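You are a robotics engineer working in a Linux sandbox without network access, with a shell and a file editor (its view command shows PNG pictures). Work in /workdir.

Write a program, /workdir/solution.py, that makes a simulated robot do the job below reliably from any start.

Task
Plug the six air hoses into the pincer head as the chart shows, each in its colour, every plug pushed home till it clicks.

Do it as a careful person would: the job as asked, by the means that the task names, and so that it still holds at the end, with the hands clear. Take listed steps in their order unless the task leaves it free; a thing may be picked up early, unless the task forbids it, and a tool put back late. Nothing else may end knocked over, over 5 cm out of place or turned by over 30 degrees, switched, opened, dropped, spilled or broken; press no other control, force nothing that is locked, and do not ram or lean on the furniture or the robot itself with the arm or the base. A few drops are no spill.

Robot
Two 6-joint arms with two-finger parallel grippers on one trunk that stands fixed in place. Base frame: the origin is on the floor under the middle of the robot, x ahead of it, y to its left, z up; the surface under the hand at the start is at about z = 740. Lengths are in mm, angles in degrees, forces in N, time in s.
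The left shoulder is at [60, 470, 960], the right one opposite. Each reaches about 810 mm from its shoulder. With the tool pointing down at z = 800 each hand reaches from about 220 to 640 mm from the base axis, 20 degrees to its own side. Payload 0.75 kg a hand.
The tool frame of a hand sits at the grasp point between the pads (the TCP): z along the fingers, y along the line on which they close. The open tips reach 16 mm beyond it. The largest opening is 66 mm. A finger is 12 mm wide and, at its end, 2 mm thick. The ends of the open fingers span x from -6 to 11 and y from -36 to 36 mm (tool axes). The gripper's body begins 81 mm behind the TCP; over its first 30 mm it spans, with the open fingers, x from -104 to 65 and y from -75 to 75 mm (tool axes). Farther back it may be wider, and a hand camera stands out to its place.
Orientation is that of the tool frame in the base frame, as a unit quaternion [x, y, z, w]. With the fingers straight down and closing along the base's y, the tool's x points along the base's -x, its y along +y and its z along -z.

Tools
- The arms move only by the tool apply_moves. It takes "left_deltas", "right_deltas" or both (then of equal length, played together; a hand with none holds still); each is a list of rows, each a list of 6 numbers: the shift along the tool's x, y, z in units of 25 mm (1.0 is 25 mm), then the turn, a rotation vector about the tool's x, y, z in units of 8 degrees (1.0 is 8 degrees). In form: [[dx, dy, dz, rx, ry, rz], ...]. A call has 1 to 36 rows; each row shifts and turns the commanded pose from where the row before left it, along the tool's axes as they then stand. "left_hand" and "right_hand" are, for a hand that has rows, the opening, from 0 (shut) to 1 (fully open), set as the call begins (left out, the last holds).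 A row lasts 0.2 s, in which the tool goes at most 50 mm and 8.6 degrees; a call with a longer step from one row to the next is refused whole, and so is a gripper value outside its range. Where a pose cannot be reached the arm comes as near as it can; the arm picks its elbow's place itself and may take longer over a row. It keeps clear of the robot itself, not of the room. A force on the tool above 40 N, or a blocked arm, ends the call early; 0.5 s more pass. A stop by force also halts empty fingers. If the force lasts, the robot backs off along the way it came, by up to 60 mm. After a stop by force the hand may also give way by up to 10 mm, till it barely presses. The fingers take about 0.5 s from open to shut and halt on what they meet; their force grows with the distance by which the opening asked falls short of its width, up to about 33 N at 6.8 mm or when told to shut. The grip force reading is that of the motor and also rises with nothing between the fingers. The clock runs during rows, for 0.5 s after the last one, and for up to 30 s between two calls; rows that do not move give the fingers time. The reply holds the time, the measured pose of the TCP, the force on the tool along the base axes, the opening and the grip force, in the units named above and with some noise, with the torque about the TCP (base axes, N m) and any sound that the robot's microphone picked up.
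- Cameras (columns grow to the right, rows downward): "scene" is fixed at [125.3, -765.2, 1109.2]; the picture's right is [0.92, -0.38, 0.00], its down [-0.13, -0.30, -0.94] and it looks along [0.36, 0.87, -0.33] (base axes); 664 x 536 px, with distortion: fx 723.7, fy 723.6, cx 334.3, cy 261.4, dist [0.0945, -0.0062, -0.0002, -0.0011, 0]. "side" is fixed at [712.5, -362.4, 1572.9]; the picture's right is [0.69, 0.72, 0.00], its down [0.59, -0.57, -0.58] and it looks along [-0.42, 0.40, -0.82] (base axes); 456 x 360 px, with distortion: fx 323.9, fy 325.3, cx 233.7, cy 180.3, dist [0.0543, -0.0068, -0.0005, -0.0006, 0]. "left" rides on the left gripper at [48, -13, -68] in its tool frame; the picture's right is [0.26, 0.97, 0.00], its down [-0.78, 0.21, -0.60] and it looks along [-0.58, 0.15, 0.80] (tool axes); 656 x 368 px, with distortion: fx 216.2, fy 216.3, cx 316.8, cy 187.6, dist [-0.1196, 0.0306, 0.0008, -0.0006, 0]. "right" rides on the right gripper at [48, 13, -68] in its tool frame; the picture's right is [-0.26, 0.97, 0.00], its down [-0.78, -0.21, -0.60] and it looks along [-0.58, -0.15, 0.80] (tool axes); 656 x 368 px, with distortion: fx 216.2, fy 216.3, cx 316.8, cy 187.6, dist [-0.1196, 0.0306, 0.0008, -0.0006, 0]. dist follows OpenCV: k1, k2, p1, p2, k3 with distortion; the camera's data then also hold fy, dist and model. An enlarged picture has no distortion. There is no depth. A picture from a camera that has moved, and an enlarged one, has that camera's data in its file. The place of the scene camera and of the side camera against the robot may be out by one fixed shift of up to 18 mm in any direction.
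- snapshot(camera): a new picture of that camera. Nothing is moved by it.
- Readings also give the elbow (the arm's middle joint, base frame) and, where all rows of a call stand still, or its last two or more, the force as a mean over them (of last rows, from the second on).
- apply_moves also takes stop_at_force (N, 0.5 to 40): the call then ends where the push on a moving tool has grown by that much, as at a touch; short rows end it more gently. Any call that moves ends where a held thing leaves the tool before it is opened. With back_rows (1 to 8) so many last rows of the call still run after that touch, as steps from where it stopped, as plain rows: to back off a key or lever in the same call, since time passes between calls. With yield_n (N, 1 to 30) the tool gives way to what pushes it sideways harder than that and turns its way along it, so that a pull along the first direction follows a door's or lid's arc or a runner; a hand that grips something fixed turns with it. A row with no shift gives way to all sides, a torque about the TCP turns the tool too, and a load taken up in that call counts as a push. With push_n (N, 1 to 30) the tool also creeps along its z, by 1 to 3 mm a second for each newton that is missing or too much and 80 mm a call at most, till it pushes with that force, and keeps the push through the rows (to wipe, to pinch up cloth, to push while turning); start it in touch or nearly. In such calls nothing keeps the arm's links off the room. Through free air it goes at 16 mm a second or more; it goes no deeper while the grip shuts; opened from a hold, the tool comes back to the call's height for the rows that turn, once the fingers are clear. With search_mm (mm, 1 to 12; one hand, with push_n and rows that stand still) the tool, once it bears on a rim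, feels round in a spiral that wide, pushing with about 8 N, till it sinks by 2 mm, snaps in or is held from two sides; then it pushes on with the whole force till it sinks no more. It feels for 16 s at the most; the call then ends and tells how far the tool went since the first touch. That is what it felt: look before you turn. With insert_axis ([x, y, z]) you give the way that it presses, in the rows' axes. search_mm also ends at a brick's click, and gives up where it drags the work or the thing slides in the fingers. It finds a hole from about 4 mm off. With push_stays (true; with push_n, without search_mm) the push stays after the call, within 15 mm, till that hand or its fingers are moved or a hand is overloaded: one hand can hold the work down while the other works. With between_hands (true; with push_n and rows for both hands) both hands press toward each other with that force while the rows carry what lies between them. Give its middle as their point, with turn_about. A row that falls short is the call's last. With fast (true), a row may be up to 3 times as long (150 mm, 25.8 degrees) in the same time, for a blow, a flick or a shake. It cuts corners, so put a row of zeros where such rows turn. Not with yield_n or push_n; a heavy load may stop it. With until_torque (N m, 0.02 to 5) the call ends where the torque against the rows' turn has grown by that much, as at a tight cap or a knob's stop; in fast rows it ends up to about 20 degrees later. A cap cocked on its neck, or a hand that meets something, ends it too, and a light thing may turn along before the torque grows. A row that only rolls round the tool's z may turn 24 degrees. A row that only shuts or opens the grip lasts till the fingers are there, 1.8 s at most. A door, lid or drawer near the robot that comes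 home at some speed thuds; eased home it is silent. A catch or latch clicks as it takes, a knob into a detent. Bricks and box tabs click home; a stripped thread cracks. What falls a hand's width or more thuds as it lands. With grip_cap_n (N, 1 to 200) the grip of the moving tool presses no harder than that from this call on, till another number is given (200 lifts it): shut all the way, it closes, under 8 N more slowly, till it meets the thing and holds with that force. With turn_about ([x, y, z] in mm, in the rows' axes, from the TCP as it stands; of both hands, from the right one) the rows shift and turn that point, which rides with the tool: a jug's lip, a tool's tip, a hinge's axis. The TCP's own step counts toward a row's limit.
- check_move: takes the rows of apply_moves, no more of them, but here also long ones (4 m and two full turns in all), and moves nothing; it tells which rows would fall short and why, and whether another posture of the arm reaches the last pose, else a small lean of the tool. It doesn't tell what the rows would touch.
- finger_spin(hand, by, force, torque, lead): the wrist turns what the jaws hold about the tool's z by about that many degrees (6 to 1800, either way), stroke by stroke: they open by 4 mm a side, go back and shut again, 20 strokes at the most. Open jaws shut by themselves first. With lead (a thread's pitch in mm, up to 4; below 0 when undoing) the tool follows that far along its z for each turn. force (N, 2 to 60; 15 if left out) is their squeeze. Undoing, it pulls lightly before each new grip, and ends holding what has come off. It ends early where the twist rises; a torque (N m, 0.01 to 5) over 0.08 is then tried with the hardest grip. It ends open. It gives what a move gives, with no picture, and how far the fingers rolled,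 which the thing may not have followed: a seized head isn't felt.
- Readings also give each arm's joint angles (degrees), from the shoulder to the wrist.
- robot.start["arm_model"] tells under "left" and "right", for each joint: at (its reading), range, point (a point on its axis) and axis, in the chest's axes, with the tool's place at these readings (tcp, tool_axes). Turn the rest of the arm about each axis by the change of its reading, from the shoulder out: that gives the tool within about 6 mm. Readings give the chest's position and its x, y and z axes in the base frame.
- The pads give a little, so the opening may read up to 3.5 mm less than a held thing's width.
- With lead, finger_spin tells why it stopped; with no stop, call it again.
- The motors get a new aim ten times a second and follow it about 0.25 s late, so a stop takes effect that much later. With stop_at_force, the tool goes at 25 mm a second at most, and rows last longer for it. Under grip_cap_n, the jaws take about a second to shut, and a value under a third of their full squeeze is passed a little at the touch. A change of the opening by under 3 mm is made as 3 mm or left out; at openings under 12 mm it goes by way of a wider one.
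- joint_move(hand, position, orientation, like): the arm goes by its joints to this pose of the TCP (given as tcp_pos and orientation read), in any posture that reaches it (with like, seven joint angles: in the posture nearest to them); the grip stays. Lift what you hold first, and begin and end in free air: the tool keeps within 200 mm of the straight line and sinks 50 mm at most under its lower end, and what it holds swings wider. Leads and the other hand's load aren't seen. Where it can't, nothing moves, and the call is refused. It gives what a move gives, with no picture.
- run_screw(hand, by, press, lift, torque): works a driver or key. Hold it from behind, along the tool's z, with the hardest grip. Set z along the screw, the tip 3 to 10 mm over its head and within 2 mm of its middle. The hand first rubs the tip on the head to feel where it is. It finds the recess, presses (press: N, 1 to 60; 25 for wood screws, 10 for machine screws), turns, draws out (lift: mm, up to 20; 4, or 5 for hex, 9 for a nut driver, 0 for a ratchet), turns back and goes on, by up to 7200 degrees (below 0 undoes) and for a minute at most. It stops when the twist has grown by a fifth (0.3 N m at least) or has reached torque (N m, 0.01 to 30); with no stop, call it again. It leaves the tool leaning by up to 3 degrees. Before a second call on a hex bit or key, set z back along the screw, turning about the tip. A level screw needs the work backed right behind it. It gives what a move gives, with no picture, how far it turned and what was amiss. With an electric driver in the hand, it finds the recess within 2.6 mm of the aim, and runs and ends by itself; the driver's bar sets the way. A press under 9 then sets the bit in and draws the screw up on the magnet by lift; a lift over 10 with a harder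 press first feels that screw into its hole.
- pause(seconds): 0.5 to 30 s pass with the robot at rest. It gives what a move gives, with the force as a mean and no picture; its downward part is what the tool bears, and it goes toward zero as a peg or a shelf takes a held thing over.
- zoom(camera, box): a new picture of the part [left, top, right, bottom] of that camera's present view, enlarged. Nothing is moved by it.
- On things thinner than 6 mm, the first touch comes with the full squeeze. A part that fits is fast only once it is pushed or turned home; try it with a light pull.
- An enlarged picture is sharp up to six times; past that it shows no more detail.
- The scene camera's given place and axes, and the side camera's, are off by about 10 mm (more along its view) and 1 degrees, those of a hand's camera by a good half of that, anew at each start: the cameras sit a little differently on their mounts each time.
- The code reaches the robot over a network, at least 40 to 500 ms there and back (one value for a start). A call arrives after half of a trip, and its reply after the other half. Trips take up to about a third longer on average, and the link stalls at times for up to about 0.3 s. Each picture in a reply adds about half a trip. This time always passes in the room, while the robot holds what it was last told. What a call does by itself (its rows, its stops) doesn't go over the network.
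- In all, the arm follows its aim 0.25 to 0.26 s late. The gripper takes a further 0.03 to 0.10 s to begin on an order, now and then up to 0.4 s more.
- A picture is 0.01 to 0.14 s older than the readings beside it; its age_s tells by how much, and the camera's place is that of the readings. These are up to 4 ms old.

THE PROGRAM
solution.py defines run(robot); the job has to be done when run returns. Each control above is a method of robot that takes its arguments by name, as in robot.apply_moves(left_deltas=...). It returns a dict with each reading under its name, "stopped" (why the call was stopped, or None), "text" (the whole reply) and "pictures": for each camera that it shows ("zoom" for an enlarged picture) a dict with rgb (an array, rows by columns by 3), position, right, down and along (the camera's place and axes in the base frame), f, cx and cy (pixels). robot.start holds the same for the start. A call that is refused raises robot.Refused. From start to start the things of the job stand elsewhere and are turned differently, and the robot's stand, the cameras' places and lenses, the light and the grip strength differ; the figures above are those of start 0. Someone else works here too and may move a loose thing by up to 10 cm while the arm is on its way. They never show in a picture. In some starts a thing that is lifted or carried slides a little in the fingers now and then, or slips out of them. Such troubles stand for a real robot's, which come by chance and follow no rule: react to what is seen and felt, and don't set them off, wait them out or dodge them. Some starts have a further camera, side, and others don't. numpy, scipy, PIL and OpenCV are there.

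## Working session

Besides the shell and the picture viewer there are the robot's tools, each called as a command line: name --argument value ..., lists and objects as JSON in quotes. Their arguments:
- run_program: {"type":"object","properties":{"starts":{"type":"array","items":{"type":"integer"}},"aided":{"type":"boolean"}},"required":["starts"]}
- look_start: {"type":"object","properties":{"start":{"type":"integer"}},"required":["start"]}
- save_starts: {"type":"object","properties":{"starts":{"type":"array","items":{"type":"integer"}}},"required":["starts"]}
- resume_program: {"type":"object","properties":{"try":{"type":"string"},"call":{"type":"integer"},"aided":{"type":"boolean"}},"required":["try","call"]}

Start 0 reads:
time_s: 0.0
left_tcp_pos: [353.2, 225.0, 1071.5]
left_orientation: [0.001, 1.0, 0.007, -0.008]
left_contact_force: [-0.9, 0.3, -0.4]
left_wrist_torque: [0.02, -0.02, 0.02]
left_gripper_width: 66.0
left_gripper_force: 0.1
left_joint angles: [39.9, 5.3, 0.0, 81.3, 0.0, 94.7, 39.7]
left_elbow: [127.0, 414.1, 1253.0]
right_tcp_pos: [348.4, -48.3, 961.3]
right_orientation: [-0.003, 1.0, -0.009, -0.007]
right_contact_force: [-0.6, 0.4, -0.7]
right_wrist_torque: [0.03, -0.02, 0.0]
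right_gripper_width: 66.0
right_gripper_force: 0.0
right_joint angles: [55.6, 33.7, 0.0, 59.3, 0.0, 88.4, 55.2]
right_elbow: [182.0, -291.8, 1177.0]
chest position: [-0.1, -0.1, 959.9]
chest axes: [[1.0, 0.0, 0.0], [0.0, 1.0, 0.0], [0.0, 0.0, 1.0]]
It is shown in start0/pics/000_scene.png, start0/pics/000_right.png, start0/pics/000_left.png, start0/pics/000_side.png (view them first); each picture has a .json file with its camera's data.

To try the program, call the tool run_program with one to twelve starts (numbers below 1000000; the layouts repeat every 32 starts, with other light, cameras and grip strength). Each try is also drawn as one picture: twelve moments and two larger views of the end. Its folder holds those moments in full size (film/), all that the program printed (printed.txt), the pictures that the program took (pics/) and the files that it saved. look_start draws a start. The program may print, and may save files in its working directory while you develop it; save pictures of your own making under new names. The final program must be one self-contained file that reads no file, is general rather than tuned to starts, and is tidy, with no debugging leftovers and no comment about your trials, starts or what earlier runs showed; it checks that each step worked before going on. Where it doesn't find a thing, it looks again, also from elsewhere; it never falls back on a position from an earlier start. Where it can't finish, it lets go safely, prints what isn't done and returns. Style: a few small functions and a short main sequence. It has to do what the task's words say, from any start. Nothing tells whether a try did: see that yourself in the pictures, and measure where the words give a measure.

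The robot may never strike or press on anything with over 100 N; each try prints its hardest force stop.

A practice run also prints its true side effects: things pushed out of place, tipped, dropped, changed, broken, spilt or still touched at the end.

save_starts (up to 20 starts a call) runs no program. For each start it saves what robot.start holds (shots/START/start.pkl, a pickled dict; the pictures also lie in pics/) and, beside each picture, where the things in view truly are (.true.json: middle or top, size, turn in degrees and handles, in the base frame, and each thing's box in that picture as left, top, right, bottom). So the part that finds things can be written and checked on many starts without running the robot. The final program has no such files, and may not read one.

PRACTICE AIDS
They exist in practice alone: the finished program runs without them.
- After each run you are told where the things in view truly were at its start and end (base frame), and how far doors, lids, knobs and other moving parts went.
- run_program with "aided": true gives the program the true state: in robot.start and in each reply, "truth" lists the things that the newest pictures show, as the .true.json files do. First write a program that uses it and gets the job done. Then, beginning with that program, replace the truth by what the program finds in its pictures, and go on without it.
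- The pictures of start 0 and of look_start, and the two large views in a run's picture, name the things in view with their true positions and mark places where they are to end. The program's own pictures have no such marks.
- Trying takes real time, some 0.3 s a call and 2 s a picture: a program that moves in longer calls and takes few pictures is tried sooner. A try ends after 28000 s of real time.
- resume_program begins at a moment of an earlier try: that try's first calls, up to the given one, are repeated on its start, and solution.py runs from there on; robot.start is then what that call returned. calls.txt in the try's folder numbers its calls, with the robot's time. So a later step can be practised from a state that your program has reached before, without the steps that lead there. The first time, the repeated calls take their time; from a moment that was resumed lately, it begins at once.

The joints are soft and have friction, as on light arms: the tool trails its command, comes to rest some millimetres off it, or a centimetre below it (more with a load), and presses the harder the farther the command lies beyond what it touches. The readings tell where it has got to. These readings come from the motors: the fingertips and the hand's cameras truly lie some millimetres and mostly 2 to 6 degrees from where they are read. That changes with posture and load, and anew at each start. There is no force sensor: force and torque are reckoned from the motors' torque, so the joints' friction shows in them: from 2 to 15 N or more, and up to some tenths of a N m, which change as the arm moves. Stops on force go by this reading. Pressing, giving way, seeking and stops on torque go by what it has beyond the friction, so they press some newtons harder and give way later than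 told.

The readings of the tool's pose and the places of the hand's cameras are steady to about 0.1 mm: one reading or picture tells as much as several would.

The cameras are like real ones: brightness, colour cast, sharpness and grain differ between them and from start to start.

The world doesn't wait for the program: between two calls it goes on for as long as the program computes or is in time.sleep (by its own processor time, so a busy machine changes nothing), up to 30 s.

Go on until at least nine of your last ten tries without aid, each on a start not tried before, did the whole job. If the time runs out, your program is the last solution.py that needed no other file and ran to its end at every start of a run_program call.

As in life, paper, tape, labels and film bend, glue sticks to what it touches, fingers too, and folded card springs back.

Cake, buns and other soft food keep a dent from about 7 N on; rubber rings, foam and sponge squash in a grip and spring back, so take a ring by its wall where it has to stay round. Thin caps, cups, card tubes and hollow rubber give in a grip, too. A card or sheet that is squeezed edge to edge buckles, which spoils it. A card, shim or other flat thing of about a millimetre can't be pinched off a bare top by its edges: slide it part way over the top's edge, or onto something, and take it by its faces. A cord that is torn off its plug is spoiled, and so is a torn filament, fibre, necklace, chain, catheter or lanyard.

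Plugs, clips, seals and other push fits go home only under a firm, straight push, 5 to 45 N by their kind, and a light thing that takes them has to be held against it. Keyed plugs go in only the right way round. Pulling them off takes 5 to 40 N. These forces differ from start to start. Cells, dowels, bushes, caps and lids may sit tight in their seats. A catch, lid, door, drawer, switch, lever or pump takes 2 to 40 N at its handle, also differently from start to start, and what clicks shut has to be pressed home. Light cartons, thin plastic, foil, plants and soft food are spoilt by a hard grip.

```bash
cd /workdir; ls -laR . | head -50; cat start0/pics/*.json
```

```text
.:
total 16
drwxr-xr-x  4 agent agent 4096 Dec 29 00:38 .
drwxr-xr-x 22 root  root  4096 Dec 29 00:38 ..
drwxr-xr-x  2 agent agent 4096 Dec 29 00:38 pics
drwxr-xr-x  3 agent agent 4096 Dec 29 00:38 start0

./pics:
total 8
drwxr-xr-x 2 agent agent 4096 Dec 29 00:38 .
drwxr-xr-x 4 agent agent 4096 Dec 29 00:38 ..

./start0:
total 12
drwxr-xr-x 3 agent agent 4096 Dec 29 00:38 .
drwxr-xr-x 4 agent agent 4096 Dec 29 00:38 ..
drwxr-xr-x 2 agent agent 4096 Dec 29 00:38 pics

./start0/pics:
total 1480
drwxr-xr-x 2 agent agent   4096 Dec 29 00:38 .
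drwxr-xr-x 3 agent agent   4096 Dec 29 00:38 ..
-rw-r--r-- 1 agent agent    275 Jan  1  1970 000_left.json
-rw-r--r-- 1 agent agent 325092 Jan  1  1970 000_left.png
-rw-r--r-- 1 agent agent    276 Jan  1  1970 000_right.json
-rw-r--r-- 1 agent agent 389198 Jan  1  1970 000_right.png
-rw-r--r-- 1 agent agent    276 Jan  1  1970 000_scene.json
-rw-r--r-- 1 agent agent 500539 Jan  1  1970 000_scene.png
-rw-r--r-- 1 agent agent    276 Jan  1  1970 000_side.json
-rw-r--r-- 1 agent agent 265881 Jan  1  1970 000_side.png
{"position": [307.6, 212.9, 1139.7], "right": [-0.2534, 0.9672, 0.0189], "down": [0.7854, 0.1942, 0.5878], "along": [0.5648, 0.1638, -0.8088], "f": 216.2, "cx": 316.8, "cy": 187.6, "fy": 216.3, "dist": [-0.1196, 0.0306, 0.0008, -0.0006, 0], "model": "radial", "age_s": 0.036}{"position": [301.4, -35.3, 1028.8], "right": [0.2499, 0.968, -0.0214], "down": [0.7845, -0.1894, 0.5905], "along": [0.5676, -0.1644, -0.8067], "f": 216.2, "cx": 316.8, "cy": 187.6, "fy": 216.3, "dist": [-0.1196, 0.0306, 0.0008, -0.0006, 0], "model": "radial", "age_s": 0.049}{"position": [125.3, -765.2, 1109.2], "right": [0.9234, -0.3838, 0.0], "down": [-0.1267, -0.3048, -0.944], "along": [0.3623, 0.8717, -0.3301], "f": 723.7, "cx": 334.3, "cy": 261.4, "fy": 723.6, "dist": [0.0945, -0.0062, -0.0002, -0.0011, 0], "model": "radial", "age_s": 0.124}{"position": [712.5, -362.4, 1572.9], "right": [0.6932, 0.7208, 0.0], "down": [0.5889, -0.5664, -0.5765], "along": [-0.4155, 0.3996, -0.8171], "f": 323.9, "cx": 233.7, "cy": 180.3, "fy": 325.3, "dist": [0.0543, -0.0068, -0.0005, -0.0006, 0], "model": "radial", "age_s": 0.094}
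```

View /workdir/start0/pics/000_scene.png

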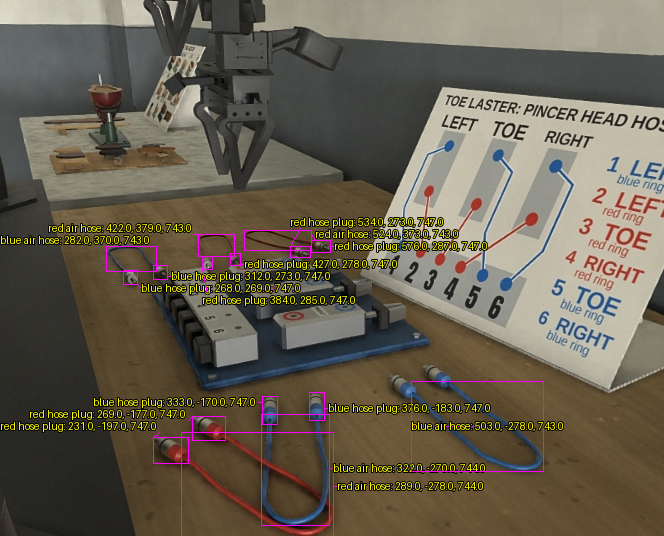

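View /workdir/start0/pics/000_right.png

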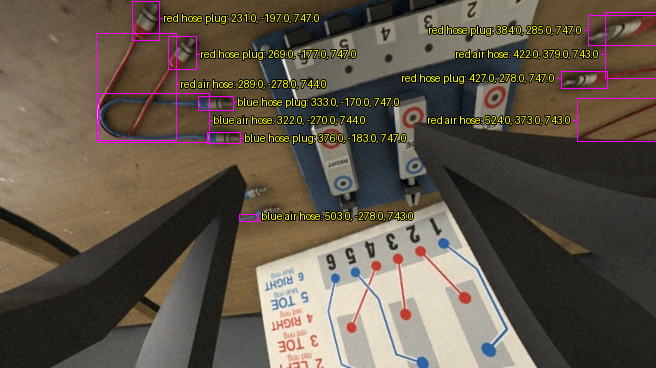

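View /workdir/start0/pics/000_left.png

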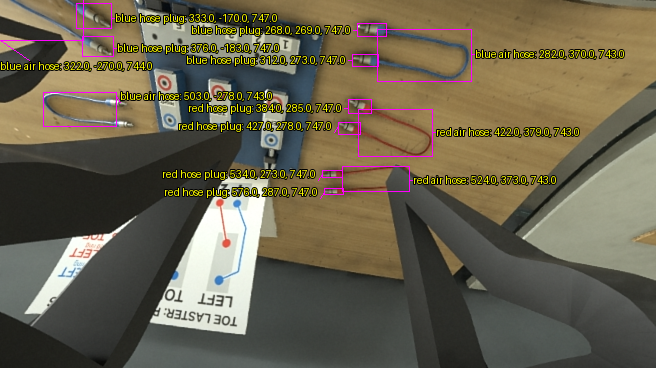

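View /workdir/start0/pics/000_side.png

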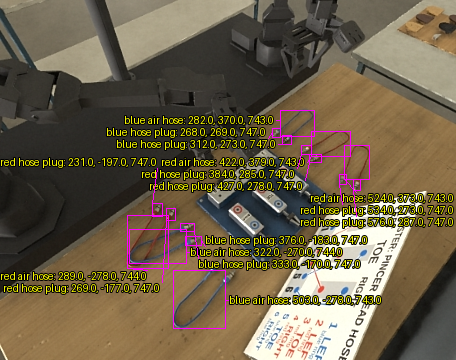

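save_starts --starts '[0,1,2,3,4,5,6,7,8,9,10,11,12,13,14,15,16,17,18,19]'

```text
shots/0: start.pkl, pics/000_scene.true.json, pics/000_right.true.json, pics/000_left.true.json, pics/000_side.true.json
shots/1: start.pkl, pics/000_scene.true.json, pics/000_right.true.json, pics/000_left.true.json, pics/000_side.true.json
shots/2: start.pkl, pics/000_scene.true.json, pics/000_right.true.json, pics/000_left.true.json, pics/000_side.true.json
shots/3: start.pkl, pics/000_scene.true.json, pics/000_right.true.json, pics/000_left.true.json, pics/000_side.true.json
shots/4: start.pkl, pics/000_scene.true.json, pics/000_right.true.json, pics/000_left.true.json, pics/000_side.true.json
shots/5: start.pkl, pics/000_scene.true.json, pics/000_right.true.json, pics/000_left.true.json, pics/000_side.true.json
shots/6: start.pkl, pics/000_scene.true.json, pics/000_right.true.json, pics/000_left.true.json, pics/000_side.true.json
shots/7: start.pkl, pics/000_scene.true.json, pics/000_right.true.json, pics/000_left.true.json, pics/000_side.true.json
shots/8: start.pkl, pics/000_scene.true.json, pics/000_right.true.json, pics/000_left.true.json, pics/000_side.true.json
shots/9: start.pkl, pics/000_scene.true.json, pics/000_right.true.json, pics/000_left.true.json, pics/000_side.true.json
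shots/10: start.pkl, pics/000_scene.true.json, pics/000_right.true.json, pics/000_left.true.json, pics/000_side.true.json
shots/11: start.pkl, pics/000_scene.true.json, pics/000_right.true.json, pics/000_left.true.json, pics/000_side.true.json
shots/12: start.pkl, pics/000_scene.true.json, pics/000_right.true.json, pics/000_left.true.json, pics/000_side.true.json
shots/13: start.pkl, pics/000_scene.true.json, pics/000_right.true.json, pics/000_left.true.json, pics/000_side.true.json
shots/14: start.pkl, pics/000_scene.true.json, pics/000_right.true.json, pics/000_left.true.json, pics/000_side.true.json
shots/15: start.pkl, pics/000_scene.true.json, pics/000_right.true.json, pics/000_left.true.json, pics/000_side.true.json
shots/16: start.pkl, pics/000_scene.true.json, pics/000_right.true.json, pics/000_left.true.json, pics/000_side.true.json
shots/17: start.pkl, pics/000_scene.true.json, pics/000_right.true.json, pics/000_left.true.json, pics/000_side.true.json
shots/18: start.pkl, pics/000_scene.true.json, pics/000_right.true.json, pics/000_left.true.json, pics/000_side.true.json
shots/19: start.pkl, pics/000_scene.true.json, pics/000_right.true.json, pics/000_left.true.json, pics/000_side.true.json
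```

```bash
cd /workdir; nproc; free -g; python3 -c "import cv2, scipy, numpy, PIL; print(cv2.__version__, scipy.__version__, numpy.__version__, PIL.__version__)"; python3 --version; pip list 2>/dev/null
```

```text
2
               total        used        free      shared  buff/cache   available
Mem:               3           0           3           0           0           3
Swap:              0           0           0
4.12.0 1.16.1 2.3.5 12.3.0
Python 3.13.15
```

save_starts --starts '[20,21,22,23,24,25,26,27,28,29,30,31,32,33,34,35,36,37,38,39]'

```text
shots/20: start.pkl, pics/000_scene.true.json, pics/000_right.true.json, pics/000_left.true.json, pics/000_side.true.json
shots/21: start.pkl, pics/000_scene.true.json, pics/000_right.true.json, pics/000_left.true.json, pics/000_side.true.json
shots/22: start.pkl, pics/000_scene.true.json, pics/000_right.true.json, pics/000_left.true.json, pics/000_side.true.json
shots/23: start.pkl, pics/000_scene.true.json, pics/000_right.true.json, pics/000_left.true.json, pics/000_side.true.json
shots/24: start.pkl, pics/000_scene.true.json, pics/000_right.true.json, pics/000_left.true.json, pics/000_side.true.json
shots/25: start.pkl, pics/000_scene.true.json, pics/000_right.true.json, pics/000_left.true.json, pics/000_side.true.json
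shots/26: start.pkl, pics/000_scene.true.json, pics/000_right.true.json, pics/000_left.true.json, pics/000_side.true.json
shots/27: start.pkl, pics/000_scene.true.json, pics/000_right.true.json, pics/000_left.true.json, pics/000_side.true.json
shots/28: start.pkl, pics/000_scene.true.json, pics/000_right.true.json, pics/000_left.true.json, pics/000_side.true.json
shots/29: start.pkl, pics/000_scene.true.json, pics/000_right.true.json, pics/000_left.true.json, pics/000_side.true.json
shots/30: start.pkl, pics/000_scene.true.json, pics/000_right.true.json, pics/000_left.true.json, pics/000_side.true.json
shots/31: start.pkl, pics/000_scene.true.json, pics/000_right.true.json, pics/000_left.true.json, pics/000_side.true.json
shots/32: start.pkl, pics/000_scene.true.json, pics/000_right.true.json, pics/000_left.true.json, pics/000_side.true.json
shots/33: start.pkl, pics/000_scene.true.json, pics/000_right.true.json, pics/000_left.true.json, pics/000_side.true.json
shots/34: start.pkl, pics/000_scene.true.json, pics/000_right.true.json, pics/000_left.true.json, pics/000_side.true.json
shots/35: start.pkl, pics/000_scene.true.json, pics/000_right.true.json, pics/000_left.true.json, pics/000_side.true.json
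shots/36: start.pkl, pics/000_scene.true.json, pics/000_right.true.json, pics/000_left.true.json, pics/000_side.true.json
shots/37: start.pkl, pics/000_scene.true.json, pics/000_right.true.json, pics/000_left.true.json, pics/000_side.true.json
shots/38: start.pkl, pics/000_scene.true.json, pics/000_right.true.json, pics/000_left.true.json, pics/000_side.true.json
shots/39: start.pkl, pics/000_scene.true.json, pics/000_right.true.json, pics/000_left.true.json, pics/000_side.true.json
```

```bash
cd /workdir; ls shots/0 shots/0/pics; cat shots/0/pics/000_scene.true.json; echo; python3 -c "
import pickle
d=pickle.load(open('shots/0/start.pkl','rb'))
for k,v in d.items():
    if k=='pictures':
        for c,p in v.items():
            print(c,{a:(b.shape if a=='rgb' else b) for a,b in p.items()})
    else: print(k,repr(v))
"
```

```text
shots/0:
pics
start.pkl

shots/0/pics:
000_left.json
000_left.png
000_left.true.json
000_right.json
000_right.png
000_right.true.json
000_scene.json
000_scene.png
000_scene.true.json
000_side.json
000_side.png
000_side.true.json
{"time_s": 0.0, "things": [{"name": "blue air hose", "centre": [282.0, 370.0, 743.0], "corners": [[310.0, 294.0, 747.0], [297.0, 432.0, 742.0], [260.0, 432.0, 742.0], [266.0, 290.0, 747.0]], "top_z": 747.0, "box": [106, 246, 156, 271]}, {"name": "blue hose plug", "centre": [268.0, 269.0, 747.0], "size": [14.0, 14.0, 42.0], "yaw": 5.0, "tilt": 90, "foot_top_z": [740.0, 754.0], "box": [123, 270, 137, 284]}, {"name": "blue hose plug", "centre": [312.0, 273.0, 747.0], "size": [14.0, 14.0, 42.0], "yaw": 6.0, "tilt": 90, "foot_top_z": [740.0, 754.0], "box": [153, 265, 167, 279]}, {"name": "red air hose", "centre": [422.0, 379.0, 743.0], "corners": [[448.0, 434.0, 742.0], [413.0, 441.0, 742.0], [388.0, 306.0, 747.0], [431.0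, 299.0, 747.0]], "top_z": 747.0, "box": [198, 234, 234, 256]}, {"name": "red hose plug", "centre": [384.0, 285.0, 747.0], "size": [14.0, 14.0, 42.0], "yaw": -9.0, "tilt": 90, "foot_top_z": [740.0, 754.0], "box": [202, 256, 212, 269]}, {"name": "red hose plug", "centre": [427.0, 278.0, 747.0], "size": [14.0, 14.0, 42.0], "yaw": 170.0, "tilt": 90, "foot_top_z": [740.0, 754.0], "box": [230, 253, 240, 265]}, {"name": "red air hose", "centre": [524.0, 373.0, 743.0], "corners": [[569.0, 307.0, 747.0], [521.0, 435.0, 742.0], [487.0, 424.0, 742.0], [527.0, 293.0, 747.0]], "top_z": 747.0, "box": [244, 230, 311, 250]}, {"name": "red hose plug", "centre": [534.0, 273.0, 747.0], "size": [14.0, 14.0, 42.0], "yaw": 19.0, "tilt": 90, "foot_top_z": [740.0, 754.0], "box": [290, 246, 310, 257]}, {"name": "red hose plug", "centre": [576.0, 287.0, 747.0], "size": [14.0, 14.0, 42.0], "yaw": -162.0, "tilt": 90, "foot_top_z": [740.0, 754.0], "box": [311, 240, 330, 252]}, {"name": "red air hose", "centre": [289.0, -278.0, 744.0], "corners": [[330.0, -329.0, 742.0], [278.0, -196.0, 748.0], [239.0, -216.0, 747.0], [305.0, -345.0, 742.0]], "top_z": 748.0, "box": [181, 432, 333, 536]}, {"name": "red hose plug", "centre": [231.0, -197.0, 747.0], "size": [14.0, 14.0, 42.0], "yaw": 24.0, "tilt": 90, "foot_top_z": [740.0, 754.0], "box": [153, 437, 188, 463]}, {"name": "red hose plug", "centre": [269.0, -177.0, 747.0], "size": [14.0, 14.0, 42.0], "yaw": -123.0, "tilt": 88, "foot_top_z": [739.0, 755.0], "box": [192, 416, 225, 440]}, {"name": "blue air hose", "centre": [322.0, -270.0, 744.0], "corners": [[369.0, -203.0, 747.0], [326.0, -190.0, 747.0], [290.0, -324.0, 744.0], [313.0, -334.0, 746.0]], "top_z": 747.0, "box": [261, 414, 329, 525]}, {"name": "blue hose plug", "centre": [333.0, -170.0, 747.0],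 "size": [14.0, 14.0, 42.0], "yaw": -19.0, "tilt": 90, "foot_top_z": [739.0, 754.0], "box": [262, 396, 277, 424]}, {"name": "blue hose plug", "centre": [376.0, -183.0, 747.0], "size": [14.0, 14.0, 42.0], "yaw": -20.0, "tilt": 90, "foot_top_z": [739.0, 754.0], "box": [309, 392, 324, 420]}, {"name": "blue air hose", "centre": [503.0, -278.0, 743.0], "corners": [[520.0, -341.0, 742.0], [517.0, -198.0, 747.0], [473.0, -203.0, 747.0], [495.0, -341.0, 742.0]], "top_z": 747.0, "box": [411, 381, 543, 471]}]}
stopped None
text 'time_s: 0.0\nleft_tcp_pos: [353.2, 225.0, 1071.5]\nleft_orientation: [0.001, 1.0, 0.007, -0.008]\nleft_contact_force: [-0.9, 0.3, -0.4]\nleft_wrist_torque: [0.02, -0.02, 0.02]\nleft_gripper_width: 66.0\nleft_gripper_force: 0.1\nleft_joint angles: [39.9, 5.3, 0.0, 81.3, 0.0, 94.7, 39.7]\nleft_elbow: [127.0, 414.1, 1253.0]\nright_tcp_pos: [348.4, -48.3, 961.3]\nright_orientation: [-0.003, 1.0, -0.009, -0.007]\nright_contact_force: [-0.6, 0.4, -0.7]\nright_wrist_torque: [0.03, -0.02, 0.0]\nright_gripper_width: 66.0\nright_gripper_force: 0.0\nright_joint angles: [55.6, 33.7, 0.0, 59.3, 0.0, 88.4, 55.2]\nright_elbow: [182.0, -291.8, 1177.0]\nchest position: [-0.1, -0.1, 959.9]\nchest axes: [[1.0, 0.0, 0.0], [0.0, 1.0, 0.0], [0.0, 0.0, 1.0]]'
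time_s 0.0
left_tcp_pos [353.2, 225.0, 1071.5]
left_orientation [0.001, 1.0, 0.007, -0.008]
left_contact_force [-0.9, 0.3, -0.4]
left_wrist_torque [0.02, -0.02, 0.02]
left_gripper_width 66.0
left_gripper_force 0.1
left_joint angles [39.9, 5.3, 0.0, 81.3, 0.0, 94.7, 39.7]
left_elbow [127.0, 414.1, 1253.0]
right_tcp_pos [348.4, -48.3, 961.3]
right_orientation [-0.003, 1.0, -0.009, -0.007]
right_contact_force [-0.6, 0.4, -0.7]
right_wrist_torque [0.03, -0.02, 0.0]
right_gripper_width 66.0
right_gripper_force 0.0
right_joint angles [55.6, 33.7, 0.0, 59.3, 0.0, 88.4, 55.2]
right_elbow [182.0, -291.8, 1177.0]
chest position [-0.1, -0.1, 959.9]
chest axes [[1.0, 0.0, 0.0], [0.0, 1.0, 0.0], [0.0, 0.0, 1.0]]
scene {'position': array([ 125.3, -765.2, 1109.2]), 'right': array([ 0.9234, -0.3838,  0.    ]), 'down': array([-0.1267, -0.3048, -0.944 ]), 'along': array([ 0.3623,  0.8717, -0.3301]), 'f': 723.7, 'cx': 334.3, 'cy': 261.4, 'fy': 723.6, 'dist': array([ 0.0945, -0.0062, -0.0002, -0.0011,  0.    ]), 'model': 'radial', 'age_s': 0.124, 'rgb': (536, 664, 3)}
right {'position': array([ 301.4,  -35.3, 1028.8]), 'right': array([ 0.2499,  0.968 , -0.0214]), 'down': array([ 0.7845, -0.1894,  0.5905]), 'along': array([ 0.5676, -0.1644, -0.8067]), 'f': 216.2, 'cx': 316.8, 'cy': 187.6, 'fy': 216.3, 'dist': array([-0.1196,  0.0306,  0.0008, -0.0006,  0.    ]), 'model': 'radial', 'age_s': 0.049, 'rgb': (368, 656, 3)}
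left {'position': array([ 307.6,  212.9, 1139.7]), 'right': array([-0.2534,  0.9672,  0.0189]), 'down': array([0.7854, 0.1942, 0.5878]), 'along': array([ 0.5648,  0.1638, -0.8088]), 'f': 216.2, 'cx': 316.8, 'cy': 187.6, 'fy': 216.3, 'dist': array([-0.1196,  0.0306,  0.0008, -0.0006,  0.    ]), 'model': 'radial', 'age_s': 0.036, 'rgb': (368, 656, 3)}
side {'position': array([ 712.5, -362.4, 1572.9]), 'right': array([0.6932, 0.7208, 0.    ]), 'down': array([ 0.5889, -0.5664, -0.5765]), 'along': array([-0.4155,  0.3996, -0.8171]), 'f': 323.9, 'cx': 233.7, 'cy': 180.3, 'fy': 325.3, 'dist': array([ 0.0543, -0.0068, -0.0005, -0.0006,  0.    ]), 'model': 'radial', 'age_s': 0.094, 'rgb': (360, 456, 3)}
arm_model {'left': {'at': [39.88, 5.28, 0.0, 81.31, -0.01, 94.66, 39.71], 'range': [[-175.0, 175.0], [-104.0, 70.0], [0.0, 0.0], [2.0, 178.0], [-175.0, 175.0], [-105.0, 126.0], [-175.0, 175.0]], 'point': [[60.0, 470.0, -48.0], [60.0, 470.0, 0.0], [60.0, 470.0, 0.0], [126.7, 414.3, 293.2], [279.9, 286.3, 305.2], [356.5, 222.3, 311.1], [354.8, 223.8, 206.4]], 'axis': [[0.0, 0.0, -1.0], [0.6411, 0.7674, 0.0], [0.0, 0.0, 0.0], [0.6411, 0.7674, 0.0], [-0.7661, 0.64, -0.0596], [0.6411, 0.7674, 0.0002], [0.0166, -0.0141, 0.9998]], 'slides': [False, False, False, False, False, False, False], 'tcp': [353.3, 225.1, 111.4], 'tool_axes': [[-0.9999, 0.002, 0.0158], [0.0022, 0.9999, 0.014], [-0.0158, 0.0141, -0.9998]]}, 'right': {'at': [55.65, 33.68, 0.0, 59.3, 0.01, 88.42, 55.23], 'range': [[-175.0, 175.0], [-104.0, 70.0], [0.0, 0.0], [2.0, 178.0], [-175.0, 175.0], [-105.0, 126.0], [-175.0, 175.0]], 'point': [[60.0, -470.0, -48.1], [60.0, -470.0, 0.0], [60.0, -470.0, 0.0], [181.8, -291.7, 216.6], [294.5, -126.8, 206.2], [350.9, -44.4, 201.0], [349.4, -46.5, 96.3]], 'axis': [[0.0, 0.0, 1.0], [-0.8256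, 0.5643, 0.0], [0.0, 0.0, 0.0], [-0.8256, 0.5643, 0.0], [0.5635, 0.8245, -0.052], [-0.8256, 0.5643, 0.0002], [-0.014, -0.0201, -0.9997]], 'slides': [False, False, False, False, False, False, False], 'tcp': [348.2, -48.4, 1.3], 'tool_axes': [[-0.9999, -0.0064, 0.0133], [-0.0067, 0.9998, -0.02], [-0.0132, -0.0201, -0.9997]]}}
```

```bash
cd /workdir; mkdir -p v; cat > mont.py <<'E'
import sys, cv2, numpy as np
def mont(files, cols, out, scale=1.0, labels=None):
    ims=[cv2.imread(f) if isinstance(f,str) else f for f in files]
    h=max(i.shape[0] for i in ims); w=max(i.shape[1] for i in ims)
    rows=(len(ims)+cols-1)//cols
    M=np.zeros((rows*h,cols*w,3),np.uint8)
    for k,i in enumerate(ims):
        i=i.copy()
        if labels: cv2.putText(i,str(labels[k]),(5,20),0,0.7,(0,255,255),2)
        M[k//cols*h:k//cols*h+i.shape[0],k%cols*w:k%cols*w+i.shape[1]]=i
    if scale!=1: M=cv2.resize(M,None,fx=scale,fy=scale,interpolation=cv2.INTER_AREA if scale<1 else cv2.INTER_CUBIC)
    cv2.imwrite(out,M)
E
python3 -c "
from mont import mont
mont([f'shots/{i}/pics/000_scene.png' for i in range(0,9)],3,'v/a.png',1,range(0,9))
mont([f'shots/{i}/pics/000_scene.png' for i in range(9,21)],4,'v/b.png',0.75,range(9,21))
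"
```

```text
(no output)
```

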